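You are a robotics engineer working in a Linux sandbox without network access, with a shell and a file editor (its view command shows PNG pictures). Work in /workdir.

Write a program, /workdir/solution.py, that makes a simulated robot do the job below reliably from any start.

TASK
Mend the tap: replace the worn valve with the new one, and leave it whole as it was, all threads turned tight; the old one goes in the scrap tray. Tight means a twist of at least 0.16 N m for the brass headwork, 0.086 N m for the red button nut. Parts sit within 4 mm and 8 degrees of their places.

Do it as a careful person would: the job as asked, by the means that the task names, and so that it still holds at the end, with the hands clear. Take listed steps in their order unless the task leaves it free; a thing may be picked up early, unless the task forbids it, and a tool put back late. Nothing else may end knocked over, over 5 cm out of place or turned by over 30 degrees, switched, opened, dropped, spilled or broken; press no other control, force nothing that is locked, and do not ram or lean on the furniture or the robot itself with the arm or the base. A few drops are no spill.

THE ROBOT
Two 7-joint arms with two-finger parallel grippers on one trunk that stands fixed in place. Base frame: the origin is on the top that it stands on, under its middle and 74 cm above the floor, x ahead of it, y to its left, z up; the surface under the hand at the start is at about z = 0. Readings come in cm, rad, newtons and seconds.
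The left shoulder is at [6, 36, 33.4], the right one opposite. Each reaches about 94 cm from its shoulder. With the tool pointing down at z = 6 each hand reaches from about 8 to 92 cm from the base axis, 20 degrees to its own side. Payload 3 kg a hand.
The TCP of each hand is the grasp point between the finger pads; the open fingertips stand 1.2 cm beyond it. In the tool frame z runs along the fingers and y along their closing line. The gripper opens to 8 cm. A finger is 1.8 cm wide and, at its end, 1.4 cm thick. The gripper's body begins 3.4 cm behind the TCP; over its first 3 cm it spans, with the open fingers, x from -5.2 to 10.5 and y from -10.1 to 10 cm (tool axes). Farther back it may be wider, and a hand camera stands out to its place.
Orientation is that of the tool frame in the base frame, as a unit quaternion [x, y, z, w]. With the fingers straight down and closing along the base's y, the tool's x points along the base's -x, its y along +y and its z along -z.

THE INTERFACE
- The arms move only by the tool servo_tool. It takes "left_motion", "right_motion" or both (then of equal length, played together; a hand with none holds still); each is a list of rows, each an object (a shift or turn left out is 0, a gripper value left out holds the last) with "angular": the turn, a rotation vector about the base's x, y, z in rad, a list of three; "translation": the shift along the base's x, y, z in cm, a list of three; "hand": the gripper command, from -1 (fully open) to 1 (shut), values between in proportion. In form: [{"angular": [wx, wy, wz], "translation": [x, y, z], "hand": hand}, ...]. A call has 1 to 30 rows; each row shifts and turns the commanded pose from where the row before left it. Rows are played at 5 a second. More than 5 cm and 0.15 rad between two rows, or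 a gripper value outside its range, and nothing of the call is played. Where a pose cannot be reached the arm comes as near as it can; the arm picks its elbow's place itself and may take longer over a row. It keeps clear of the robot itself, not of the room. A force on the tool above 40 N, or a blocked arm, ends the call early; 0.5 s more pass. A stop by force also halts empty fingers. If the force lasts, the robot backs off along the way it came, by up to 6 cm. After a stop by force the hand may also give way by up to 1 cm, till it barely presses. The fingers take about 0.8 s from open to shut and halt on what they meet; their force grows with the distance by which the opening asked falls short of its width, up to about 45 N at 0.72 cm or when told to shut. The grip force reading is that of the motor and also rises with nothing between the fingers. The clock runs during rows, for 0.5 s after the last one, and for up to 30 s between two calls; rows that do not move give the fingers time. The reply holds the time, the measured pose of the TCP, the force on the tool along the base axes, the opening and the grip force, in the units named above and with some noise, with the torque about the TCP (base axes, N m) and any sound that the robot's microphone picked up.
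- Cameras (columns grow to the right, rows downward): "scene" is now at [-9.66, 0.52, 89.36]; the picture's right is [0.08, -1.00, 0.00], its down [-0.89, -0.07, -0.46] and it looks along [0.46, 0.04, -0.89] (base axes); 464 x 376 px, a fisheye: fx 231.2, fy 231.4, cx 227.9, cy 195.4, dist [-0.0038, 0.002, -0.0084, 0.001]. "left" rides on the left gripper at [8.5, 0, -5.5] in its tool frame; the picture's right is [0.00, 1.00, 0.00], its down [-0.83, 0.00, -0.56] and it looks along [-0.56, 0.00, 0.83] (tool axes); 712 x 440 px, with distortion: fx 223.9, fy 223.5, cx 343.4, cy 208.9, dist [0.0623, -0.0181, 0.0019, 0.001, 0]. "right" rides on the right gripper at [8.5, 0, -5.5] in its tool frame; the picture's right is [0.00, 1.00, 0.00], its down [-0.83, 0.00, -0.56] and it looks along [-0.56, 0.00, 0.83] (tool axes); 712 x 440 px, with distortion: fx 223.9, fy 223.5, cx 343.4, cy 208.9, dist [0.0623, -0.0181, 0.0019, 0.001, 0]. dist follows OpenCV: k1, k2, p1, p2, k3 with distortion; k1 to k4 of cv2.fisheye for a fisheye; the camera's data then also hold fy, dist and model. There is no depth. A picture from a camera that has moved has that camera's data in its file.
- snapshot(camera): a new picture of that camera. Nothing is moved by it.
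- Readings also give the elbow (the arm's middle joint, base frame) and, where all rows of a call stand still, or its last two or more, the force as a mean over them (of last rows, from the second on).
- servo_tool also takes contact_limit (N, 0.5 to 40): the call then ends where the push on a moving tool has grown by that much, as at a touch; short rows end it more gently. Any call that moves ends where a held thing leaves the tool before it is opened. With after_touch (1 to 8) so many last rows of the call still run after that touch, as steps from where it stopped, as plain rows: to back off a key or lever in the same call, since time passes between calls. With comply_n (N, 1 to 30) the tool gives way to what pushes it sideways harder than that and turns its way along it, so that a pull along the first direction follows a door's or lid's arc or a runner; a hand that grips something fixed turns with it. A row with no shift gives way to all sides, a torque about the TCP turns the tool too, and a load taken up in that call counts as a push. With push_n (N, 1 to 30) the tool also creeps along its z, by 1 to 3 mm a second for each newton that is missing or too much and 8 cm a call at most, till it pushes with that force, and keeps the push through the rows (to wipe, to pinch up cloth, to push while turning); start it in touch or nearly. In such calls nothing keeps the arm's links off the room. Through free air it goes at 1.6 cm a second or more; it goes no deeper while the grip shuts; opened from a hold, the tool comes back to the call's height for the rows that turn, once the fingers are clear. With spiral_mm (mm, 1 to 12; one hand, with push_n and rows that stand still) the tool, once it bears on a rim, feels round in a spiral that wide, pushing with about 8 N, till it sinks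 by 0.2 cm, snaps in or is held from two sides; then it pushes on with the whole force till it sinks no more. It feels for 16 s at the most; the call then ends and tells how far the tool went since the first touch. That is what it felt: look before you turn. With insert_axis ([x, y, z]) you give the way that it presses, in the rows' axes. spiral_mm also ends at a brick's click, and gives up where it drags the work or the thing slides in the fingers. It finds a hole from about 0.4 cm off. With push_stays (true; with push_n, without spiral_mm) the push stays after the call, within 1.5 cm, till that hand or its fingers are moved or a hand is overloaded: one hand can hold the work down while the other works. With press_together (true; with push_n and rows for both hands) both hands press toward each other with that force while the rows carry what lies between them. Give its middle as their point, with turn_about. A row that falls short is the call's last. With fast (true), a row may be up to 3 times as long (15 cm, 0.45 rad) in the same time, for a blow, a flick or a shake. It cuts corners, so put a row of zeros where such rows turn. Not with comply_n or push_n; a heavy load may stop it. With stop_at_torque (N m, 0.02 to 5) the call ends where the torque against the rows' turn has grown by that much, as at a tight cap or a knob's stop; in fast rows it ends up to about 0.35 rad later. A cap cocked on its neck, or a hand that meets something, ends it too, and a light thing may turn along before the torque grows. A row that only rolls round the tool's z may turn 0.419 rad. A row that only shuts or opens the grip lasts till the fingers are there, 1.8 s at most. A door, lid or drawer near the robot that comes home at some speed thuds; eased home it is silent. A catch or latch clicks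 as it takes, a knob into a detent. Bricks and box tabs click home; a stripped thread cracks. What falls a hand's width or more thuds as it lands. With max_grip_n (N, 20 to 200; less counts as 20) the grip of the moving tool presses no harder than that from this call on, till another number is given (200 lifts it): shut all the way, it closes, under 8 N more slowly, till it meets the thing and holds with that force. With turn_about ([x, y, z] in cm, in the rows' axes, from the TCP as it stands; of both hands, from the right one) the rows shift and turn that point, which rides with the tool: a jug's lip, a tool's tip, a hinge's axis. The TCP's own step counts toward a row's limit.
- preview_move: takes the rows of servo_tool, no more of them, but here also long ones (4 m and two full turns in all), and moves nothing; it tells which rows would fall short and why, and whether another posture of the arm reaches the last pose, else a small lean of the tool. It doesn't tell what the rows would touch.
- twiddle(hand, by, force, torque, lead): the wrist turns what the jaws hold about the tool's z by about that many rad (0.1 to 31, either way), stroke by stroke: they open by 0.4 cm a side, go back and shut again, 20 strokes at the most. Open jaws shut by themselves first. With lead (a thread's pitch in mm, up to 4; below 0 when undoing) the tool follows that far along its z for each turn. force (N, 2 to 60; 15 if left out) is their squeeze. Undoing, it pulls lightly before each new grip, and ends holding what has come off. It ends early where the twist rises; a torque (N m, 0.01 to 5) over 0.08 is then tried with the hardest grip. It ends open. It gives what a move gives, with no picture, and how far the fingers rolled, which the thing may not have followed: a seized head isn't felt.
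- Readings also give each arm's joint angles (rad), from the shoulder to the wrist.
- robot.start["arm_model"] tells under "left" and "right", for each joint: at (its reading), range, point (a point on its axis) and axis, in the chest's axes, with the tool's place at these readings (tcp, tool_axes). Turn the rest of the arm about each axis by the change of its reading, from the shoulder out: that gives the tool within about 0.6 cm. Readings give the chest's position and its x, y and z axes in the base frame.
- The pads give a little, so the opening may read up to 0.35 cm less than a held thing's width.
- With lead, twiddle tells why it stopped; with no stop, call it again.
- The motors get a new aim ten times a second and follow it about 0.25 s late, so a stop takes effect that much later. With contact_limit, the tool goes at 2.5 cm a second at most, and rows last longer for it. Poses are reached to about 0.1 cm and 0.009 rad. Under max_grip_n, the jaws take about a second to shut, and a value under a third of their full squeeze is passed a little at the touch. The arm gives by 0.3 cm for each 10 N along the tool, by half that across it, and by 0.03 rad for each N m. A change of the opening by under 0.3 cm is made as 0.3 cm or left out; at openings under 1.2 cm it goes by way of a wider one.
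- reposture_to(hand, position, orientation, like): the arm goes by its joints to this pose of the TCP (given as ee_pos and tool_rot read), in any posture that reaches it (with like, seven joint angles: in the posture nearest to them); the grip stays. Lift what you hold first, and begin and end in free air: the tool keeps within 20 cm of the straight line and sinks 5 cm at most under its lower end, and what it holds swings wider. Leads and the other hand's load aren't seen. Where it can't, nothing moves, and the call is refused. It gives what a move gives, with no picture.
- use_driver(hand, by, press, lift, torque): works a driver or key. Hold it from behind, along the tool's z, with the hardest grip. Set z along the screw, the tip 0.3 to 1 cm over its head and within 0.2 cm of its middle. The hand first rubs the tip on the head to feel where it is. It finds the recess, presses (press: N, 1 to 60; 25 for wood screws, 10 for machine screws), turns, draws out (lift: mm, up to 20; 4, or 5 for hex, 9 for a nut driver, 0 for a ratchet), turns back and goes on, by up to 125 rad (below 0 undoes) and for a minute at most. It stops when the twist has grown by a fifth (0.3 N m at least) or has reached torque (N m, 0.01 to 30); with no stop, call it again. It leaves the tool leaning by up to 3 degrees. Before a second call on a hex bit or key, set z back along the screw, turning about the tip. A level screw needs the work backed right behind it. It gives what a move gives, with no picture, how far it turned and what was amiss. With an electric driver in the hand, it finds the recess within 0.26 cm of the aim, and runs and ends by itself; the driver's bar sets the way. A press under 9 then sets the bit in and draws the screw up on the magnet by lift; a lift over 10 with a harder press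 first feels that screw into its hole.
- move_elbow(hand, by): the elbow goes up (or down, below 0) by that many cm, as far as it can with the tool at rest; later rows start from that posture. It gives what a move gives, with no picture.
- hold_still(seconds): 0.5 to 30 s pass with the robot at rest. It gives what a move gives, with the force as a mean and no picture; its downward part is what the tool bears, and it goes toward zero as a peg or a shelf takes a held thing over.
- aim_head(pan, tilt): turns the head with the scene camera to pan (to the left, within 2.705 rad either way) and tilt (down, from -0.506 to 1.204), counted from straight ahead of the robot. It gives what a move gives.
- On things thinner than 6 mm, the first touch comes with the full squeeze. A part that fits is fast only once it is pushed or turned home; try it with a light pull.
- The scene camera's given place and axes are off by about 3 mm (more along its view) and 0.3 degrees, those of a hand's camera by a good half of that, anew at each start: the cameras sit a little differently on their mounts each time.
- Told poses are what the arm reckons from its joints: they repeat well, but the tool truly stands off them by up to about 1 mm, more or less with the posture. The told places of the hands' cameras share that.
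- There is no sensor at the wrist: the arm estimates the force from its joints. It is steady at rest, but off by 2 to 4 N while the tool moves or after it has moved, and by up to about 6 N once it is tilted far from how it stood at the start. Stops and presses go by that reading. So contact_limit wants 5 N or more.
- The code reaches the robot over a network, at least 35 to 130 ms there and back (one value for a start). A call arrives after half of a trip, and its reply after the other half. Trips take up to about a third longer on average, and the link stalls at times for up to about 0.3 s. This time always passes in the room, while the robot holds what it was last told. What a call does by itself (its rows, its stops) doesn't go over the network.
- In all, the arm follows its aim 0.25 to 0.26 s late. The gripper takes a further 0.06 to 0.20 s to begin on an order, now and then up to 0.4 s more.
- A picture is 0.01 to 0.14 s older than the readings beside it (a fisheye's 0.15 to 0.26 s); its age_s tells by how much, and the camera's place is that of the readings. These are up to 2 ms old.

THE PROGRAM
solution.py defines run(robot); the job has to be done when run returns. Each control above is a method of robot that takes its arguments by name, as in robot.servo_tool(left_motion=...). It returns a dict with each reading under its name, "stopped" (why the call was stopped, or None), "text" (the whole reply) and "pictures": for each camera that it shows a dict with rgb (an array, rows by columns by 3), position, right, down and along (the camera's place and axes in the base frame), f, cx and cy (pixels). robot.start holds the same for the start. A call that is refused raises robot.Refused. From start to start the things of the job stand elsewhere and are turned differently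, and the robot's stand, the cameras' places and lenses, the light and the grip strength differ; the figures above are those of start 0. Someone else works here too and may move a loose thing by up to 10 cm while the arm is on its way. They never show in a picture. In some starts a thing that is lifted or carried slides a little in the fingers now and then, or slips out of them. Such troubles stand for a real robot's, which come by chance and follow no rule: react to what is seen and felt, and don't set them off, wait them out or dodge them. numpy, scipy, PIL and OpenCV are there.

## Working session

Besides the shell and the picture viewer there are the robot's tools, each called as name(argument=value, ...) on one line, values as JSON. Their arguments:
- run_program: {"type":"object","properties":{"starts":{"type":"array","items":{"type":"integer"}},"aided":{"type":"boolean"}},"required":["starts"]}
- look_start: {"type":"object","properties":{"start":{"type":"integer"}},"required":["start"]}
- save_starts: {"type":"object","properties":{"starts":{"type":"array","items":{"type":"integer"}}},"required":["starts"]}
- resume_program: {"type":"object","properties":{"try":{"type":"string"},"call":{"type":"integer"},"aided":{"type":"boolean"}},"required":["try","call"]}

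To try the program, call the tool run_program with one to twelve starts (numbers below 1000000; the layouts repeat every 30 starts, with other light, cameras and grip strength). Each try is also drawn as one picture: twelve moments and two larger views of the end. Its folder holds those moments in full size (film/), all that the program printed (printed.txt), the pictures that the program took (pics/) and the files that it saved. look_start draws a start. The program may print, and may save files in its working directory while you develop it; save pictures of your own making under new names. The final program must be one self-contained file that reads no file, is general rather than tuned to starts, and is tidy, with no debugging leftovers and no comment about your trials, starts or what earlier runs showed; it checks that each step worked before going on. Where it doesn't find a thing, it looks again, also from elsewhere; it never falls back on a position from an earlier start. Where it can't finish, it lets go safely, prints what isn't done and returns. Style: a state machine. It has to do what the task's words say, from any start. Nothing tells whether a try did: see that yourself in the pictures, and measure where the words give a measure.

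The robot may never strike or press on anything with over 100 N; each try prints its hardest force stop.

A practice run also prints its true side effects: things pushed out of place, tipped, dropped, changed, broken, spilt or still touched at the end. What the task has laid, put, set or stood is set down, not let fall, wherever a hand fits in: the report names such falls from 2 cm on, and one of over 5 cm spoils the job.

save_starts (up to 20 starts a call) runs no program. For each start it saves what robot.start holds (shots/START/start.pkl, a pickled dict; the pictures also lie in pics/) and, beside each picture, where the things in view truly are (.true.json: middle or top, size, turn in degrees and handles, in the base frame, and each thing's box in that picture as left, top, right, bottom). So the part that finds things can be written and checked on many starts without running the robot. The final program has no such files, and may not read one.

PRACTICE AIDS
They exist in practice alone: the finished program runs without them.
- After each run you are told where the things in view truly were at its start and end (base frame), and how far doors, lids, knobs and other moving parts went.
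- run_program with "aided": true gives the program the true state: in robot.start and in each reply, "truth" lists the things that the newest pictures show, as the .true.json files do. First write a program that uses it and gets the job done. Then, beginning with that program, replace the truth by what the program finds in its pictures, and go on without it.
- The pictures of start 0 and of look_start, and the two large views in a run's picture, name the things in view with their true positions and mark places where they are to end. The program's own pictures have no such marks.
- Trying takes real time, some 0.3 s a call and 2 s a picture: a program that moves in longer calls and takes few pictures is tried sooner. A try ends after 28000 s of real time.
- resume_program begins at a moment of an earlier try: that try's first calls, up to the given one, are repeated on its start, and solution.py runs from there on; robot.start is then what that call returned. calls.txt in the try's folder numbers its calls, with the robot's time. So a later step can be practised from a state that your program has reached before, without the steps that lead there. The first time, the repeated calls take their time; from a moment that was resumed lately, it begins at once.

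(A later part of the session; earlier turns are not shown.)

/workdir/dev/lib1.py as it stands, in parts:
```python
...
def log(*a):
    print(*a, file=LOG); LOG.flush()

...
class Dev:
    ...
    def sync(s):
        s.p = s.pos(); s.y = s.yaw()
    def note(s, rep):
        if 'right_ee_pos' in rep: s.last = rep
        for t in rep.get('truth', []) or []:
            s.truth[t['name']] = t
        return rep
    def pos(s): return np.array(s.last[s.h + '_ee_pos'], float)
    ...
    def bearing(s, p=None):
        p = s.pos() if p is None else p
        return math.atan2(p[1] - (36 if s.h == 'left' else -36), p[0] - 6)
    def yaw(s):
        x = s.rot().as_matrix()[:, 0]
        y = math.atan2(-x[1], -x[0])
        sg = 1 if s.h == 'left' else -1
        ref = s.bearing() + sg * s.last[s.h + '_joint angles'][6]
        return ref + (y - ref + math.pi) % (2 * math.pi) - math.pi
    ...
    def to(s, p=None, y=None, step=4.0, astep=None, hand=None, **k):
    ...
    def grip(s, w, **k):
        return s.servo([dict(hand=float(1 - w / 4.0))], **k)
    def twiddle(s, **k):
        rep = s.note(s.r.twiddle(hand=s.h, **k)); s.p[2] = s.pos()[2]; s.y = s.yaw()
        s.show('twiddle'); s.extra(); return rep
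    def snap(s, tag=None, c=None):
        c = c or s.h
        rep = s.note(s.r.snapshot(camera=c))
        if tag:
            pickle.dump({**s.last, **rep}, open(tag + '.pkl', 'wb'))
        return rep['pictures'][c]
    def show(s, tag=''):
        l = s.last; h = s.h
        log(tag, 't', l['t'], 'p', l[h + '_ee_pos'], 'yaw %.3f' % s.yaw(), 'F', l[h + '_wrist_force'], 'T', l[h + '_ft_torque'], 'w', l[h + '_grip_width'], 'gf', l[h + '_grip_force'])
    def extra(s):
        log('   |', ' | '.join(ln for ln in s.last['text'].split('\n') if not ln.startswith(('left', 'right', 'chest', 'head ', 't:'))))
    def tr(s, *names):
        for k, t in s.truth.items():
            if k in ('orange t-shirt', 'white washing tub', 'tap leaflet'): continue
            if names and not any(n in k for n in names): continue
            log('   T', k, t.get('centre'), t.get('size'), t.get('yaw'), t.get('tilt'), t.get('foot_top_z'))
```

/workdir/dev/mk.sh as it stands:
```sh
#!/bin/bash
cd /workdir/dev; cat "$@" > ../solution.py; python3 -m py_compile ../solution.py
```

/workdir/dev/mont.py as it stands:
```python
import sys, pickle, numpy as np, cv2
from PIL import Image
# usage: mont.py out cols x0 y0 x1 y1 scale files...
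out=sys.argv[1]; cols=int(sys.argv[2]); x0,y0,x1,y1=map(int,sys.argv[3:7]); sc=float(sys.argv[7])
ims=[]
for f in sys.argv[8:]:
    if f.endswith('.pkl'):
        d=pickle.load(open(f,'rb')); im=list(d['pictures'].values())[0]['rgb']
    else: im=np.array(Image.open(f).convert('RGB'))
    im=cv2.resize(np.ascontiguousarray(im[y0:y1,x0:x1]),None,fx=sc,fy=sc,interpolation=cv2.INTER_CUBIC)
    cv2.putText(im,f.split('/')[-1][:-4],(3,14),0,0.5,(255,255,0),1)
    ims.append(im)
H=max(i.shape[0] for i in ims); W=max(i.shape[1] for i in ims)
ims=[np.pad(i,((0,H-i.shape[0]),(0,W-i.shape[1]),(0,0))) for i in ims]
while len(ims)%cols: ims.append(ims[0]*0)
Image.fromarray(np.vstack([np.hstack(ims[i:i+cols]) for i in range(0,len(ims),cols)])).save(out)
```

View /tmp/m.png

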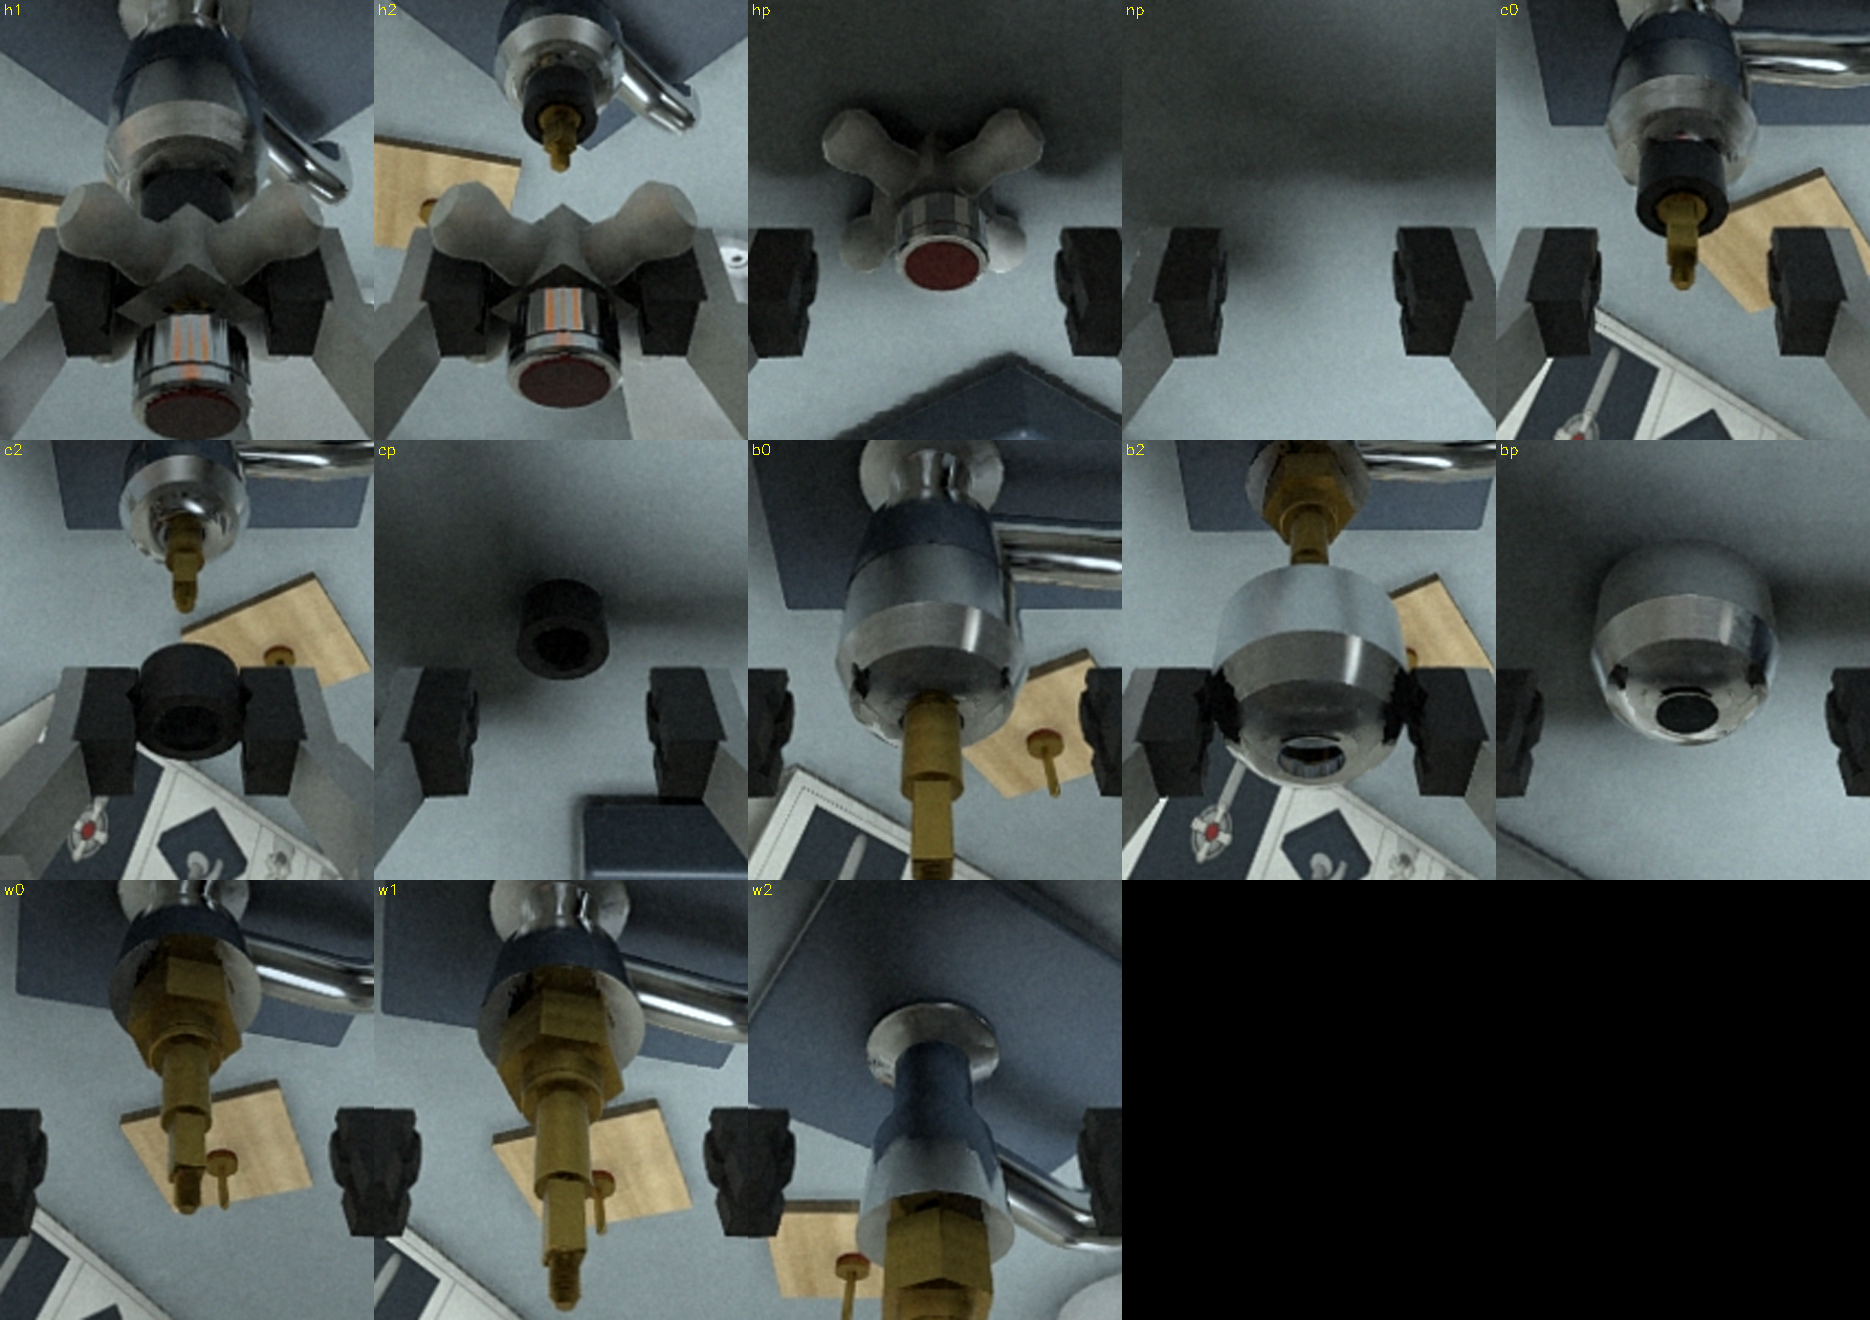

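```bash
cd /workdir/dev && cat > cam.py <<'EOF'
import numpy as np, cv2, pickle
from PIL import Image
def load(f):
    d = pickle.load(open(f, 'rb'))
    return list(d['pictures'].values())[0], d
def proj(pic, P):
    P = np.asarray(P, float) - pic['position']
    x, y, z = P @ pic['right'], P @ pic['down'], P @ pic['along']
    k = pic['dist']
    if pic['model'] == 'fisheye':
        r = np.hypot(x, y); t = np.arctan2(r, z)
        td = t * (1 + k[0] * t**2 + k[1] * t**4 + k[2] * t**6 + k[3] * t**8)
        a, b = x * td / r, y * td / r
    else:
        x, y = x / z, y / z; r2 = x * x + y * y
        g = 1 + k[0] * r2 + k[1] * r2**2 + k[4] * r2**3
        a = x * g + 2 * k[2] * x * y + k[3] * (r2 + 2 * x * x); b = y * g + k[2] * (r2 + 2 * y * y) + 2 * k[3] * x * y
    return np.stack([pic['cx'] + pic['f'] * a, pic['cy'] + pic['fy'] * b], -1)
def side(pic, c, zs, w=3.0, res=100, front=0.0):
    """picture resampled on the vertical plane through c that faces the camera"""
    n = np.array(pic['position'][:2]) - c[:2]; n /= np.linalg.norm(n); t = np.array([-n[1], n[0]])
    u = np.arange(-w, w, 1 / res); z = np.arange(zs[1], zs[0], -1 / res)
    U, Z = np.meshgrid(u, z)
    P = np.stack([c[0] + U * t[0] + front * n[0], c[1] + U * t[1] + front * n[1], Z], -1)
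    uv = proj(pic, P).astype(np.float32)
    im = cv2.remap(pic['rgb'], uv[..., 0], uv[..., 1], cv2.INTER_CUBIC)
    im = np.clip((im / 255.) ** 0.6 * 255, 0, 255).astype(np.uint8)
    for zz in np.arange(np.ceil(zs[0] * 2) / 2, zs[1], 0.5):
        r = int((zs[1] - zz) * res); cv2.line(im, (0, r), (20, r), (255, 255, 0)); cv2.putText(im, '%.1f' % zz, (22, r + 4), 0, 0.4, (255, 255, 0))
        for uu in np.arange(-w + .5, w, .5): cv2.circle(im, (int((uu + w) * res), r), 1, (0, 255, 255), -1)
    return im
EOF
python3 - <<'EOF'
import sys; sys.path.insert(0,'/workdir/dev')
from cam import *
c=np.array([22.48,7.6])
ims=[]
for f,fr in [('w1',0),('w1',1.3),('w2',1.3),('b0',0)]:
    pic,d=load(f'/workdir/runs/009_start0/{f}.pkl'); print(d['right_ee_pos'],pic['position'])
    ims.append(side(pic,c,(7.5,16.2),2.3,100,fr))
Image.fromarray(np.hstack(ims)).save('/tmp/m.png')
EOF
```

```text
[22.49, 7.62, 13.57] [19.52 -0.34 19.12]
[22.49, 7.62, 13.57] [19.52 -0.34 19.12]
[22.51, 2.52, 11.11] [22.63 -6.05 16.62]
[22.45, 7.64, 12.85] [17.8   0.53 18.36]
```

View /tmp/m.png

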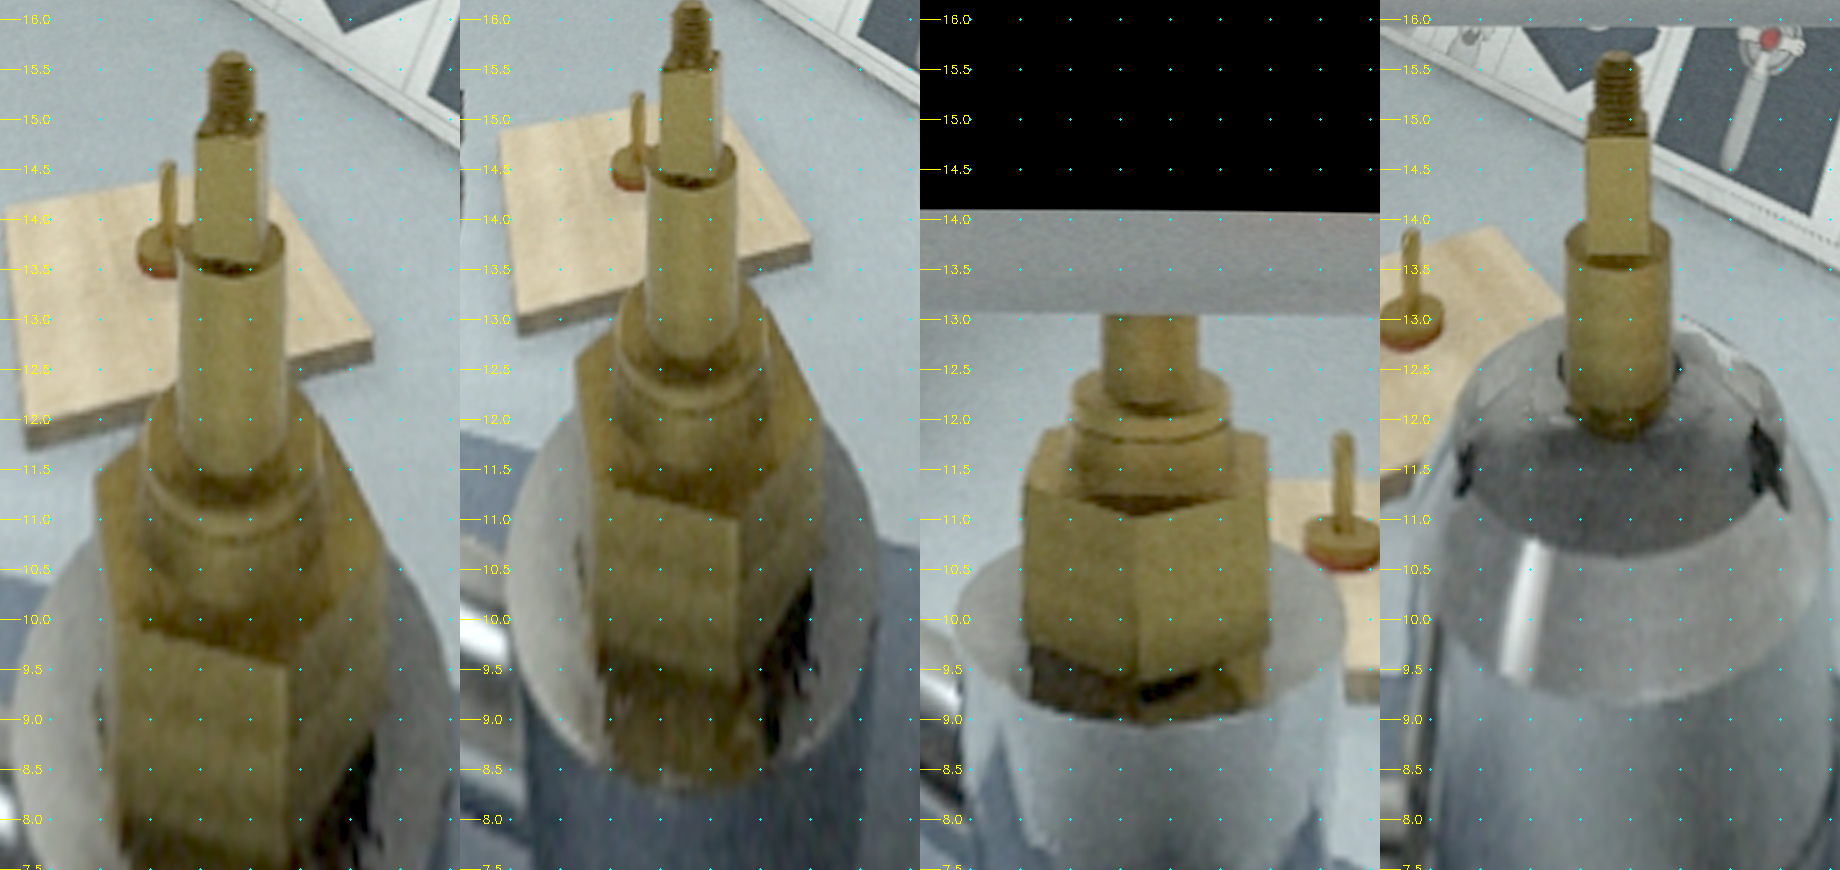

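```bash
cd /workdir/dev && cat > e7.py <<'EOF'
def run(robot):
    d = Dev(robot)
    c = np.array([22.5, 7.6])
    d.to([*c, 20], 1.2, hand=3)
    b = d.bearing(); lo, hi = b - 1.85, b + 3.35
    d.to(y=lo); d.z(14); d.z(12.4, step=0.3, contact_limit=6); d.show('down')
    pitch = 0.15
    z = 12.4
    for i in range(12):
        d.grip(0, max_grip_n=200 if i == 0 else 30); d.show('grip')
        if i == 0: d.snap('g0')
        z += pitch * 5.2 / 6.283
        d.to([*c, z], hi); d.show('turned')
        d.z(z + 0.3, step=0.1, contact_limit=5); d.show('pull')
        d.snap(); d.tr('brass', 'pillar')
        if not d.last['stopped'] and d.pos()[2] > z + 0.2: break
        d.z(z, hand=3); d.to(y=lo)
    d.z(z + 1.5, step=0.3); d.show('lift'); d.to(y=1.2); d.snap('g1')
    d.z(z + 3, step=0.3); d.show('lift'); d.snap('g2'); d.tr('brass', 'valve')
    d.z(20); d.snap('g3'); d.tr('brass', 'valve')
    d.to([36, -8, 20]); d.z(4.3); d.z(3, step=0.1, contact_limit=6); d.show('down'); d.snap('g4')
    d.grip(3.5); d.z(7, step=1); d.snap('g5'); d.tr('brass'); d.z(20)
    d.to([*c, 20]); d.z(14); d.snap('v0'); d.z(12); d.snap('v1'); d.tr('valve')
    d.z(20); d.to([c[0], c[1] + 5, 20], 1.57); d.z(15); d.snap('v2'); d.z(20)
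EOF
./mk.sh lib1.py e7.py
```

```text
(no output)
```

resume_program(try="009_start0", call=126, aided=true)

```text
start 0: the program ran to its end; ended at 244 s after 52 calls; force stops 2, the hardest at 80 N; side effects: none; picture: runs/010_start0/film.png
truly, at the start (base frame, cm): pillar tap middle [21.2, 8.4, 4.8], turned -124.0 degrees; new valve middle [27.3, 26.7, 2.6], turned -92.0 degrees; bell cover middle [22.5, 7.6, 11.0], turned -124.0 degrees; cross handle middle [22.5, 7.6, 14.4], turned -124.0 degrees; scrap top [29.6, -24.2, 0.4], turned -96.0 degrees; tap leaflet middle [49.3, 43.3, 13.3], turned -84.0 degrees; orange t-shirt middle [59.3, 3.9, 3.6], its own corners (two of the hem, then the upper outer ends) [[51.4, 3.5, 0.5], [58.6, 4.3, 0.5], [64.2, -5.9, 0.5], [53.8, 11.6, 0.5]], the middle of its top edge [67.7, 1.6, 0.9], 21% lying open; white washing tub middle [59.0, 3.0, 4.5], turned -90.0 degrees; spares board middle [27.3, 26.7, 0.5], turned -92.0 degrees
truly, at the end (base frame, cm): pillar tap middle [21.2, 8.4, 4.8], turned -124.0 degrees; new valve middle [27.3, 26.7, 2.6], turned -92.0 degrees; bell cover middle [36.9, 1.0, 1.5], turned -124.0 degrees; cross handle middle [28.0, -9.0, 0.7], turned -124.0 degrees; worn valve middle [22.5, 7.6, 9.8], turned -124.0 degrees; scrap top [29.6, -24.2, 0.4], turned -96.0 degrees; spares board middle [27.3, 26.7, 0.5], turned -92.0 degrees; tap leaflet middle [49.3, 43.3, 13.3], turned -84.0 degrees; orange t-shirt middle [59.3, 3.9, 3.6], its own corners (two of the hem, then the upper outer ends) [[51.4, 3.5, 0.5], [58.6, 4.3, 0.5], [64.2, -5.9, 0.5], [53.8, 11.6, 0.5]], the middle of its top edge [67.7, 1.6, 0.9], 21% lying open; white washing tub middle [59.0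, 3.0, 4.5], turned -90.0 degrees; scrap tray middle [29.6, -24.2, 1.3], turned -96.0 degrees
```

```bash
cd /workdir; grep -v STOPPED runs/010_start0/log.txt; python3 dev/mont.py /tmp/m.png 5 260 130 430 370 2.2 runs/010_start0/{g0,g1,g2,g3,g4,g5,v0,v1,v2}.pkl
```

```text
down t 184.0 p [22.53, 7.57, 12.43] yaw -0.645 F [0.2, -0.6, -0.3] T [-0.02, 0.14, 0.14] w 2.95 gf 0.1
grip t 185.1 p [22.54, 7.57, 12.43] yaw -0.645 F [0.4, -0.5, -0.2] T [-0.02, 0.14, 0.14] w 1.71 gf 44.8
turned t 188.3 p [22.49, 7.53, 12.61] yaw 4.564 F [-3.4, -1.0, 1.8] T [0.07, -0.04, -0.04] w 1.69 gf 44.6
pull t 189.5 p [22.49, 7.53, 12.61] yaw 4.565 F [-0.3, 0.7, -0.3] T [-0.11, -0.04, 0.03] w 1.69 gf 45.7
   T pillar tap [21.2, 8.4, 4.8] [14.0, 16.0, 9.5] -124.0 0 [0.0, 9.5]
   T brass headwork [22.5, 7.6, 12.4] [2.6, 3.0, 6.7] 170.0 0 [9.1, 15.7]
grip t 195.0 p [22.55, 7.56, 12.57] yaw -0.643 F [0.7, 1.0, -0.4] T [-0.04, 0.07, -0.1] w 1.76 gf 26.6
turned t 198.2 p [22.5, 7.57, 12.75] yaw 4.562 F [-2.8, -1.8, 2.7] T [0.0, 0.22, -0.15] w 1.76 gf 26.0
pull t 199.4 p [22.5, 7.57, 12.75] yaw 4.564 F [-0.2, -0.3, -0.2] T [0.04, -0.01, -0.07] w 1.76 gf 25.4
   T pillar tap [21.2, 8.4, 4.8] [14.0, 16.0, 9.5] -124.0 0 [0.0, 9.5]
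   T brass headwork [22.5, 7.6, 12.5] [2.6, 3.0, 6.7] 70.0 0 [9.2, 15.9]
grip t 205.2 p [22.58, 7.54, 12.62] yaw -0.645 F [0.8, 0.2, 0.4] T [-0.08, 0.03, -0.16] w 1.74 gf 26.1
turned t 208.4 p [22.52, 7.59, 12.84] yaw 4.565 F [-3.6, -1.8, 3.6] T [-0.15, -0.15, -0.03] w 1.73 gf 25.5
pull t 209.5 p [22.52, 7.59, 12.84] yaw 4.569 F [-1.0, 0.8, -0.5] T [-0.07, -0.11, -0.04] w 1.73 gf 25.2
   T pillar tap [21.2, 8.4, 4.8] [14.0, 16.0, 9.5] -124.0 0 [0.0, 9.5]
   T brass headwork [22.5, 7.6, 12.7] [2.6, 3.0, 6.7] -7.0 0 [9.3, 16.0]
grip t 215.0 p [22.54, 7.56, 12.78] yaw -0.639 F [0.0, 0.3, -0.4] T [0.09, -0.01, -0.06] w 1.76 gf 25.6
turned t 218.4 p [22.55, 7.63, 12.96] yaw 4.562 F [-0.7, 0.6, 1.8] T [-0.01, -0.03, -0.07] w 1.74 gf 25.2
pull t 219.7 p [22.57, 7.6, 13.18] yaw 4.560 F [1.1, 0.7, -2.0] T [0.01, 0.07, 0.06] w 1.74 gf 24.8
   T pillar tap [21.2, 8.4, 4.8] [14.0, 16.0, 9.5] -124.0 0 [0.0, 9.5]
   T brass headwork [22.5, 7.6, 13.0] [2.6, 3.0, 6.7] -91.0 0 [9.7, 16.4]
lift t 221.1 p [22.55, 7.62, 14.38] yaw 4.560 F [0.6, 1.4, -1.4] T [-0.17, 0.21, -0.01] w 1.74 gf 24.6
lift t 225.3 p [22.56, 7.58, 15.94] yaw 1.198 F [0.6, -0.5, -1.4] T [-0.02, 0.2, 0.01] w 1.74 gf 24.7
   T new valve [27.3, 26.7, 2.6] [2.1, 2.1, 3.3] -92.0 0 [0.9, 4.2]
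   T brass headwork [22.5, 7.6, 15.8] [2.6, 3.0, 6.7] 76.0 0 [12.4, 19.1]
   T worn valve [22.5, 7.6, 9.8] [2.1, 2.1, 3.3] -124.0 0 [8.1, 11.4]
   T new valve [27.3, 26.7, 2.6] [2.1, 2.1, 3.3] -92.0 0 [0.9, 4.2]
   T brass headwork [22.5, 7.6, 19.9] [2.6, 3.0, 6.7] 76.0 0 [16.5, 23.2]
   T worn valve [22.5, 7.6, 9.8] [2.1, 2.1, 3.3] -124.0 0 [8.1, 11.4]
down t 232.3 p [36.15, -8.01, 3.49] yaw 1.198 F [0.0, 0.7, 1.0] T [-0.09, -0.01, -0.12] w 1.74 gf 24.6
   T brass headwork [36.1, -8.0, 3.3] [2.6, 3.0, 6.7] 76.0 0 [0.0, 6.7]
   T new valve [27.3, 26.7, 2.6] [2.1, 2.1, 3.3] -92.0 0 [0.9, 4.2]
   T worn valve [22.5, 7.6, 9.8] [2.1, 2.1, 3.3] -124.0 0 [8.1, 11.4]
```

View /tmp/m.png

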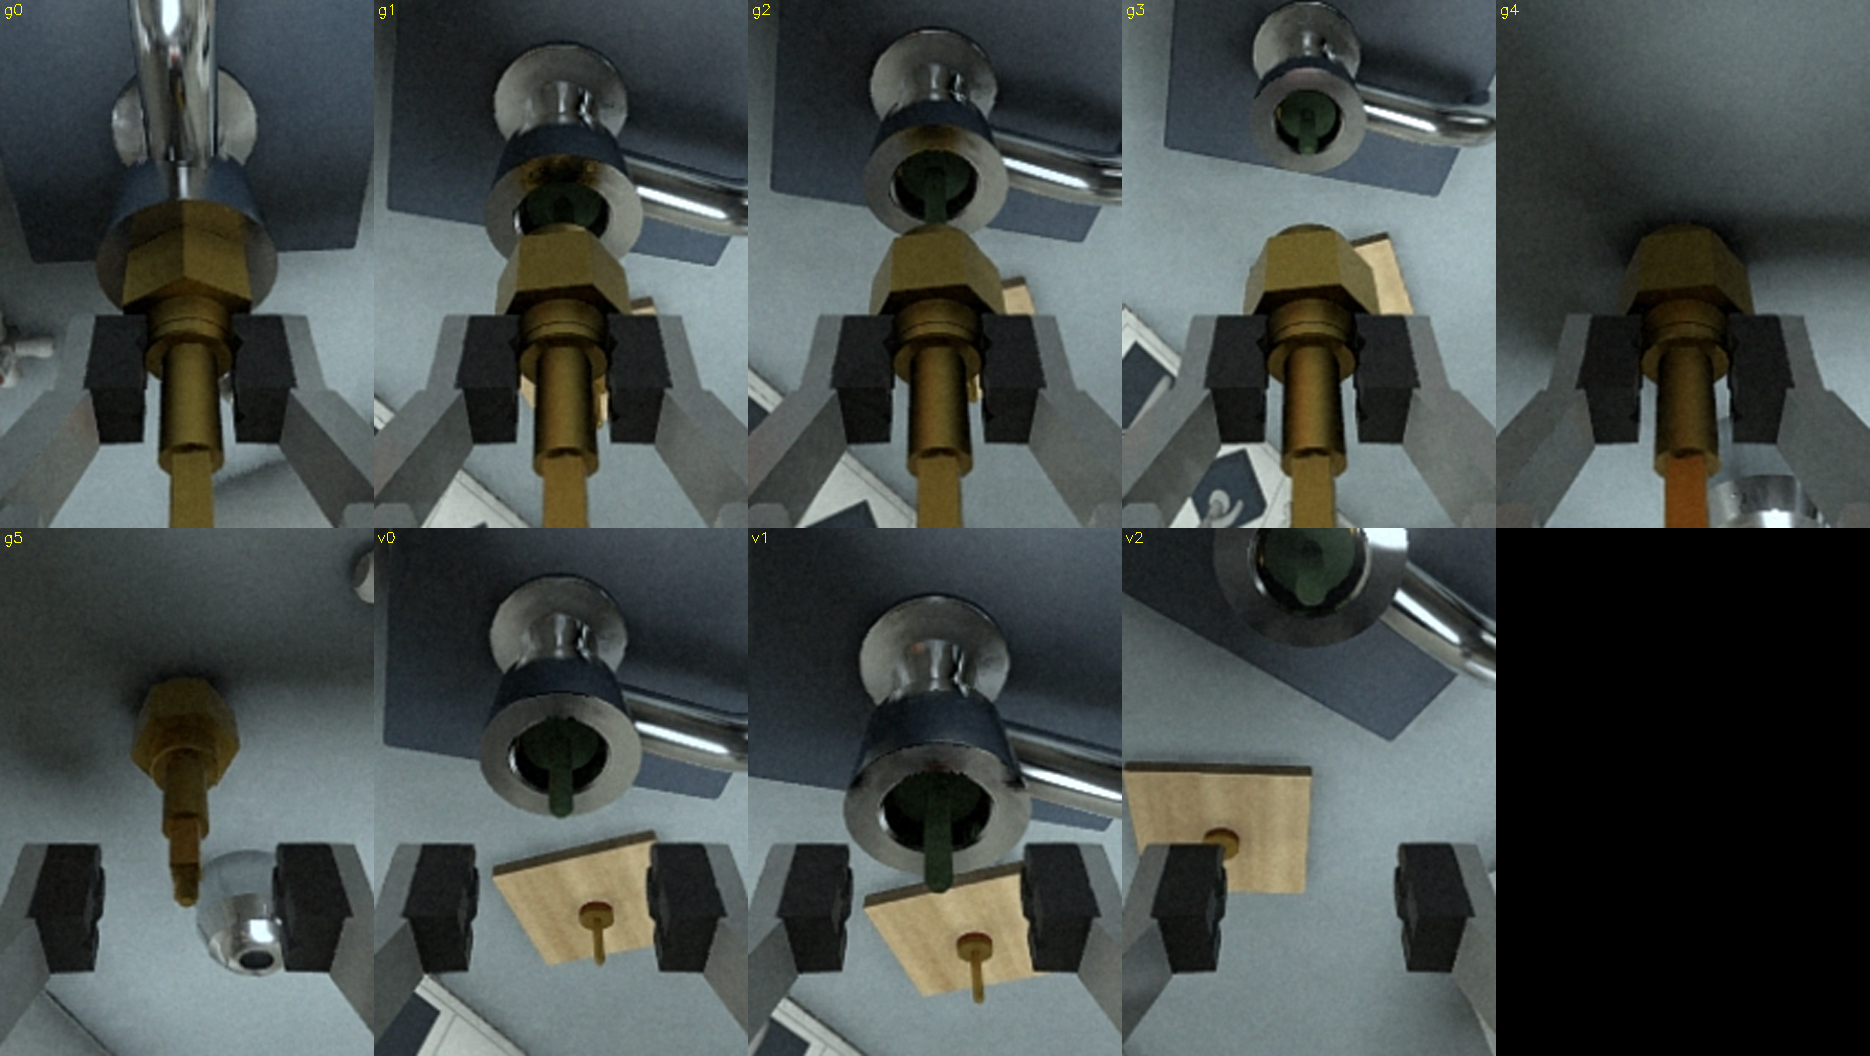

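```bash
cd /workdir/dev && cat > e8.py <<'EOF'
def run(robot):
    d = Dev(robot)
    c = np.array([22.5, 7.6])
    d.to([*c, 20], 1.2, hand=2.5); d.z(13); d.z(10.9, step=1)
    d.grip(0, max_grip_n=20); d.show('grip'); d.snap('v0')
    d.z(13, step=0.5); d.z(20); d.snap('v1'); d.tr('worn')
    d.to([29.6, -24.2, 20], 0.8); d.z(3.7); d.z(2.8, step=0.1, contact_limit=6); d.show('down'); d.grip(2.5); d.z(6, step=1); d.snap('v2'); d.tr('worn')
    d.z(20); d.to([27.3, 26.7, 22], 1.57); d.z(6); d.z(3.6, step=1); d.grip(0); d.show('grip'); d.z(20); d.snap('n0'); d.tr('new')
    d.to([*c, 20], 1.2); d.z(12.8); d.snap('n1'); d.z(10.4, step=0.15, contact_limit=6); d.show('down'); d.snap('n2'); d.tr('new'); d.grip(3); d.z(14, step=1); d.snap('n3'); d.tr('new')
    d.z(20); d.to([36.15, -8.0, 20], 1.2); d.z(8); d.z(3.5, step=1); d.grip(0, max_grip_n=200); d.show('grip'); d.z(20); d.tr('brass')
    d.to([*c, 20]); b = d.bearing(); lo, hi = b - 1.85, b + 3.35
    d.to(y=hi); d.z(15.5); d.snap('h0'); d.tr('brass')
    d.z(12, step=0.15, contact_limit=6); d.show('down'); d.snap('h1'); d.tr('brass', 'new')
    d.note(robot.hold_still(seconds=0.5))
    for i in range(4):
        d.to(y=d.y - 1.3, push_n=5); d.show('turn'); d.extra(); d.snap(); d.tr('brass', 'pillar')
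    d.sync(); z = d.p[2]; d.p[:2] = c
    d.z(z + 0.3, step=0.1, contact_limit=5); d.show('pull')
    d.z(z)
    for i in range(3):
        rep = d.twiddle(by=20, force=25, lead=1.8, torque=0.22); d.snap(); d.tr('brass', 'pillar')
        if rep['stopped']: break
EOF
./mk.sh lib1.py e8.py
```

```text
(no output)
```

resume_program(try="010_start0", call=178, aided=true)

```text
start 0: the program ran to its end; ended at 374 s after 54 calls; force stops 0; side effects: none; picture: runs/011_start0/film.png
truly, at the start (base frame, cm): pillar tap middle [21.2, 8.4, 4.8], turned -124.0 degrees; new valve middle [27.3, 26.7, 2.6], turned -92.0 degrees; bell cover middle [22.5, 7.6, 11.0], turned -124.0 degrees; cross handle middle [22.5, 7.6, 14.4], turned -124.0 degrees; scrap top [29.6, -24.2, 0.4], turned -96.0 degrees; tap leaflet middle [49.3, 43.3, 13.3], turned -84.0 degrees; orange t-shirt middle [59.3, 3.9, 3.6], its own corners (two of the hem, then the upper outer ends) [[51.4, 3.5, 0.5], [58.6, 4.3, 0.5], [64.2, -5.9, 0.5], [53.8, 11.6, 0.5]], the middle of its top edge [67.7, 1.6, 0.9], 21% lying open; white washing tub middle [59.0, 3.0, 4.5], turned -90.0 degrees; spares board middle [27.3, 26.7, 0.5], turned -92.0 degrees
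truly, at the end (base frame, cm): pillar tap middle [21.2, 8.4, 4.8], turned -124.0 degrees; new valve middle [22.4, 7.5, 9.8], turned -115.0 degrees; bell cover middle [36.9, 1.0, 1.5], turned -124.0 degrees; black spindle collar middle [20.0, -9.0, 0.6], turned -124.0 degrees; cross handle middle [28.0, -9.0, 0.7], turned -124.0 degrees; brass headwork middle [22.5, 7.6, 12.3], turned -88.0 degrees; scrap top [29.6, -24.2, 0.4], turned -96.0 degrees; spares board middle [27.3, 26.7, 0.5], turned -92.0 degrees; tap leaflet middle [49.3, 43.3, 13.3], turned -84.0 degrees; scrap tray middle [29.6, -24.2, 1.3], turned -96.0 degrees; white washing tub middle [59.0, 3.0, 4.5], turned -90.0 degrees; orange t-shirt middle [59.3, 3.9, 3.6], its own corners (two of the hem, then the upper outer ends) [[51.4, 3.5, 0.5], [58.6, 4.3, 0.5], [64.2, -5.9, 0.5], [53.8, 11.6, 0.5]], the middle of its top edge [67.7, 1.6, 0.9], 21% lying open
```

```bash
cd /workdir; cat runs/011_start0/log.txt; tail -32 runs/011_start0/calls.txt | tr '\n' ';'; python3 dev/mont.py /tmp/m.png 5 260 150 430 350 2 runs/011_start0/{v0,v1,v2,n0,n1,n2,n3,h0,h1}.pkl
```

```text
grip t 248.8 p [22.47, 7.6, 10.92] yaw 1.198 F [1.2, -0.6, 1.0] T [-0.11, 0.04, 0.04] w 0.55 gf 17.5
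   T worn valve [22.4, 7.6, 18.9] [2.1, 2.1, 3.3] -124.0 0 [17.2, 20.6]
STOPPED stopped in row 8 (right hand): the force on the tool changed by as much as was asked; the 
down t 257.4 p [29.58, -24.19, 3.21] yaw 0.801 F [0.8, 0.3, 0.5] T [-0.08, 0.11, 0.12] w 0.55 gf 18.1
   T worn valve [29.6, -24.2, 2.1] [2.1, 2.1, 3.3] -147.0 0 [0.4, 3.7]
grip t 269.8 p [27.21, 26.81, 3.56] yaw 1.568 F [0.3, 1.3, 0.6] T [-0.05, -0.17, -0.23] w 0.6 gf 18.0
   T new valve [27.1, 26.6, 19.0] [2.1, 2.1, 3.3] -93.0 1 [17.3, 20.6]
STOPPED stopped in row 16 (right hand): the force on the tool changed by as much as was asked; the
down t 278.3 p [22.46, 7.76, 10.79] yaw 1.201 F [1.1, 0.9, 0.9] T [-0.14, 0.14, 0.06] w 0.6 gf 18.6
   T new valve [22.4, 7.6, 9.8] [2.1, 2.1, 3.3] -114.0 0 [8.2, 11.5]
   T new valve [22.4, 7.6, 9.8] [2.1, 2.1, 3.3] -114.0 0 [8.1, 11.4]
grip t 287.7 p [36.08, -7.9, 3.49] yaw 1.201 F [0.4, 0.5, 0.0] T [-0.2, -0.02, 0.04] w 1.73 gf 44.9
   T brass headwork [36.0, -8.0, 19.8] [2.6, 3.0, 6.7] 74.0 1 [16.5, 23.2]
   T brass headwork [22.4, 7.8, 15.3] [2.6, 3.0, 6.7] -94.0 0 [12.0, 18.7]
STOPPED stopped in row 18 (right hand): the force on the tool changed by as much as was asked; the
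down t 298.9 p [22.5, 7.59, 13.02] yaw 4.560 F [1.5, -3.6, 2.1] T [-0.04, 0.09, 0.08] w 1.69 gf 44.9
   T new valve [22.4, 7.5, 9.8] [2.1, 2.1, 3.3] -115.0 0 [8.1, 11.4]
   T brass headwork [22.5, 7.6, 12.8] [2.6, 3.0, 6.7] -96.0 0 [9.5, 16.1]
turn t 301.5 p [22.48, 7.61, 12.98] yaw 3.262 F [2.1, -4.0, 1.0] T [-0.16, 0.03, -0.08] w 1.69 gf 45.3
   | stops so far: 2, the hardest at 80 N
   T pillar tap [21.2, 8.4, 4.8] [14.0, 16.0, 9.5] -124.0 0 [0.0, 9.5]
   T brass headwork [22.5, 7.6, 12.8] [2.6, 3.0, 6.7] -170.0 0 [9.4, 16.1]
turn t 303.1 p [22.5, 7.64, 12.92] yaw 1.959 F [3.2, -3.4, 4.0] T [0.01, -0.07, -0.07] w 1.69 gf 45.3
   | stops so far: 2, the hardest at 80 N
   T pillar tap [21.2, 8.4, 4.8] [14.0, 16.0, 9.5] -124.0 0 [0.0, 9.5]
   T brass headwork [22.5, 7.6, 12.7] [2.6, 3.0, 6.7] 115.0 0 [9.4, 16.1]
turn t 304.6 p [22.52, 7.63, 12.88] yaw 0.664 F [2.6, -4.6, 5.7] T [-0.08, -0.05, 0.08] w 1.69 gf 45.0
   | stops so far: 2, the hardest at 80 N
   T pillar tap [21.2, 8.4, 4.8] [14.0, 16.0, 9.5] -124.0 0 [0.0, 9.5]
   T brass headwork [22.5, 7.6, 12.7] [2.6, 3.0, 6.7] 41.0 0 [9.3, 16.0]
turn t 306.2 p [22.52, 7.58, 12.88] yaw -0.641 F [1.9, -6.2, 3.6] T [-0.02, 0.11, -0.1] w 1.69 gf 44.9
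   | stops so far: 2, the hardest at 80 N
   T pillar tap [21.2, 8.4, 4.8] [14.0, 16.0, 9.5] -124.0 0 [0.0, 9.5]
   T brass headwork [22.5, 7.6, 12.6] [2.6, 3.0, 6.7] -34.0 0 [9.3, 16.0]
STOPPED stopped in row 2 (right hand): the force on the tool changed by as much as was asked; the 
pull t 307.3 p [22.52, 7.58, 12.88] yaw -0.641 F [0.3, -4.7, 1.5] T [-0.08, 0.13, -0.11] w 1.69 gf 45.7
twiddle t 373.9 p [22.57, 7.53, 12.49] yaw 2.393 F [0.7, 0.1, -0.3] T [0.01, 0.02, 0.06] w 2.81 gf 0.2
   | stops so far: 2, the hardest at 80 N | fingers rolled: 13.456 | strokes: 7 | stopped: the twist at the wrist rose to the torque asked for
   T pillar tap [21.2, 8.4, 4.8] [14.0, 16.0, 9.5] -124.0 0 [0.0, 9.5]
   T brass headwork [22.5, 7.6, 12.3] [2.6, 3.0, 6.7] -88.0 0 [8.9, 15.6]
201 274.4 s servo_tool;202 274.5 s snapshot;203 278.3 s servo_tool;204 278.3 s snapshot;205 279.5 s servo_tool;206 280.8 s servo_tool;207 280.9 s snapshot;208 281.8 s servo_tool;209 283.6 s servo_tool;210 285.2 s servo_tool;211 286.8 s servo_tool;212 287.7 s servo_tool;213 289.7 s servo_tool;214 291.5 s servo_tool;215 293.8 s servo_tool;216 294.8 s servo_tool;217 294.8 s snapshot;218 298.9 s servo_tool;219 299.0 s snapshot;220 300.1 s hold_still;221 301.5 s servo_tool;222 301.6 s snapshot;223 303.1 s servo_tool;224 303.1 s snapshot;225 304.6 s servo_tool;226 304.6 s snapshot;227 306.2 s servo_tool;228 306.2 s snapshot;229 307.3 s servo_tool;230 308.0 s servo_tool;231 373.9 s twiddle;232 374.0 s snapshot;
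```

View /tmp/m.png

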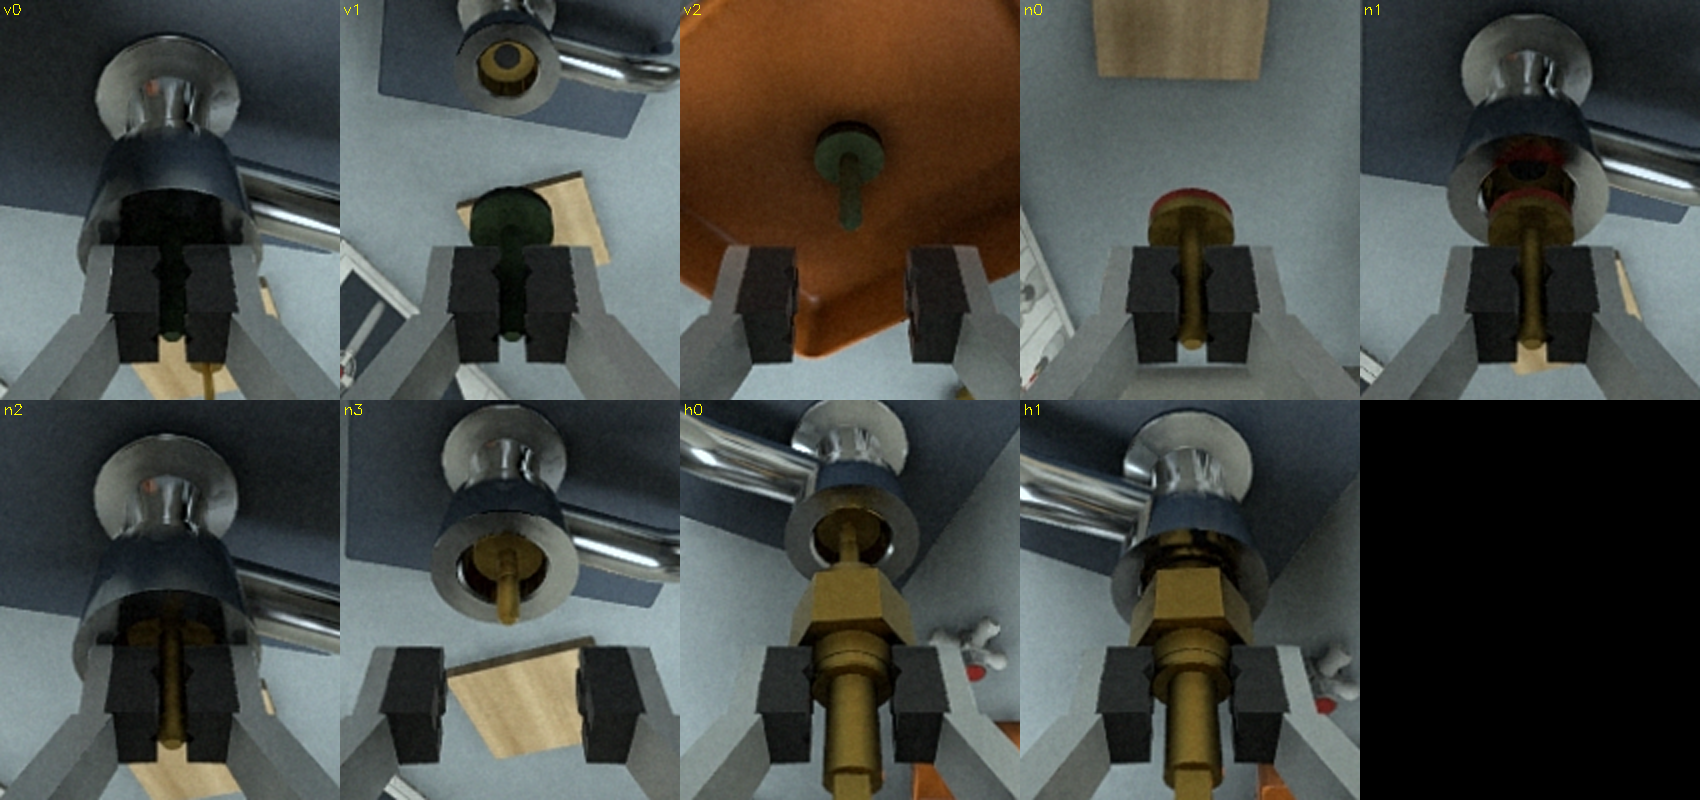

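```bash
cd /workdir/dev && cat > e9.py <<'EOF'
def run(robot):
    d = Dev(robot)
    def tz(tag, snap=False):
        l = d.last
        s = ''
        if snap:
            d.snap(); t = d.truth['brass headwork']; s = '%s %s tap %s' % (t['yaw'], t['centre'], d.truth['pillar tap']['yaw'])
        ex = [ln for ln in l['text'].split('\n') if not ln.startswith(('left', 'right', 'chest', 'head ', 't:', 'stops so'))]
        log(tag, 'cmd %.3f' % d.y, 'yaw %.3f' % d.yaw(), 'Tz', l['right_ft_torque'][2], 'q7', l['right_joint angles'][6], s, ex or '')
    for i in range(4): d.to(y=d.y - 0.02); tz('free-')
    for i in range(4): d.to(y=d.y + 0.02); tz('free+')
    d.grip(0, max_grip_n=200); tz('grip', True)
    for i in range(16): d.to(y=d.y - 0.02); tz('cw', i % 4 == 3)
    for i in range(10): d.to(y=d.y - 0.06); tz('cw', i % 2 == 1)
    for i in range(16): d.to(y=d.y + 0.04); tz('ccw', i % 4 == 3)
EOF
./mk.sh lib1.py e9.py
```

```text
(no output)
```

resume_program(try="011_start0", call=232, aided=true)

```text
start 0: the program ran to its end; ended at 413 s after 65 calls; force stops 0; side effects: tp head is still touched; picture: runs/012_start0/film.png
truly, at the start (base frame, cm): pillar tap middle [21.2, 8.4, 4.8], turned -124.0 degrees; new valve middle [27.3, 26.7, 2.6], turned -92.0 degrees; bell cover middle [22.5, 7.6, 11.0], turned -124.0 degrees; cross handle middle [22.5, 7.6, 14.4], turned -124.0 degrees; scrap top [29.6, -24.2, 0.4], turned -96.0 degrees; tap leaflet middle [49.3, 43.3, 13.3], turned -84.0 degrees; orange t-shirt middle [59.3, 3.9, 3.6], its own corners (two of the hem, then the upper outer ends) [[51.4, 3.5, 0.5], [58.6, 4.3, 0.5], [64.2, -5.9, 0.5], [53.8, 11.6, 0.5]], the middle of its top edge [67.7, 1.6, 0.9], 21% lying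 open; white washing tub middle [59.0, 3.0, 4.5], turned -90.0 degrees; spares board middle [27.3, 26.7, 0.5], turned -92.0 degrees
truly, at the end (base frame, cm): pillar tap middle [21.2, 8.4, 4.8], turned -124.0 degrees; new valve middle [22.4, 7.5, 9.8], turned -115.0 degrees; bell cover middle [36.9, 1.0, 1.5], turned -124.0 degrees; black spindle collar middle [20.0, -9.0, 0.6], turned -124.0 degrees; cross handle middle [28.0, -9.0, 0.7], turned -124.0 degrees; brass headwork middle [22.5, 7.6, 12.3], turned -93.0 degrees; red button nut middle [27.9, -9.0, 1.9], turned 31.0 degrees; scrap top [29.6, -24.2, 0.4], turned -96.0 degrees; spares board middle [27.3, 26.7, 0.5], turned -92.0 degrees; tap leaflet middle [49.3, 43.3, 13.3], turned -84.0 degrees; scrap tray middle [29.6, -24.2, 1.3], turned -96.0 degrees; white washing tub middle [59.0, 3.0, 4.5], turned -90.0 degrees; orange t-shirt middle [59.3, 3.9, 3.6], its own corners (two of the hem, then the upper outer ends) [[51.4, 3.5, 0.5], [58.6, 4.3, 0.5], [64.2, -5.9, 0.5], [53.8, 11.6, 0.5]], the middle of its top edge [67.7, 1.6, 0.9], 21% lying open
```

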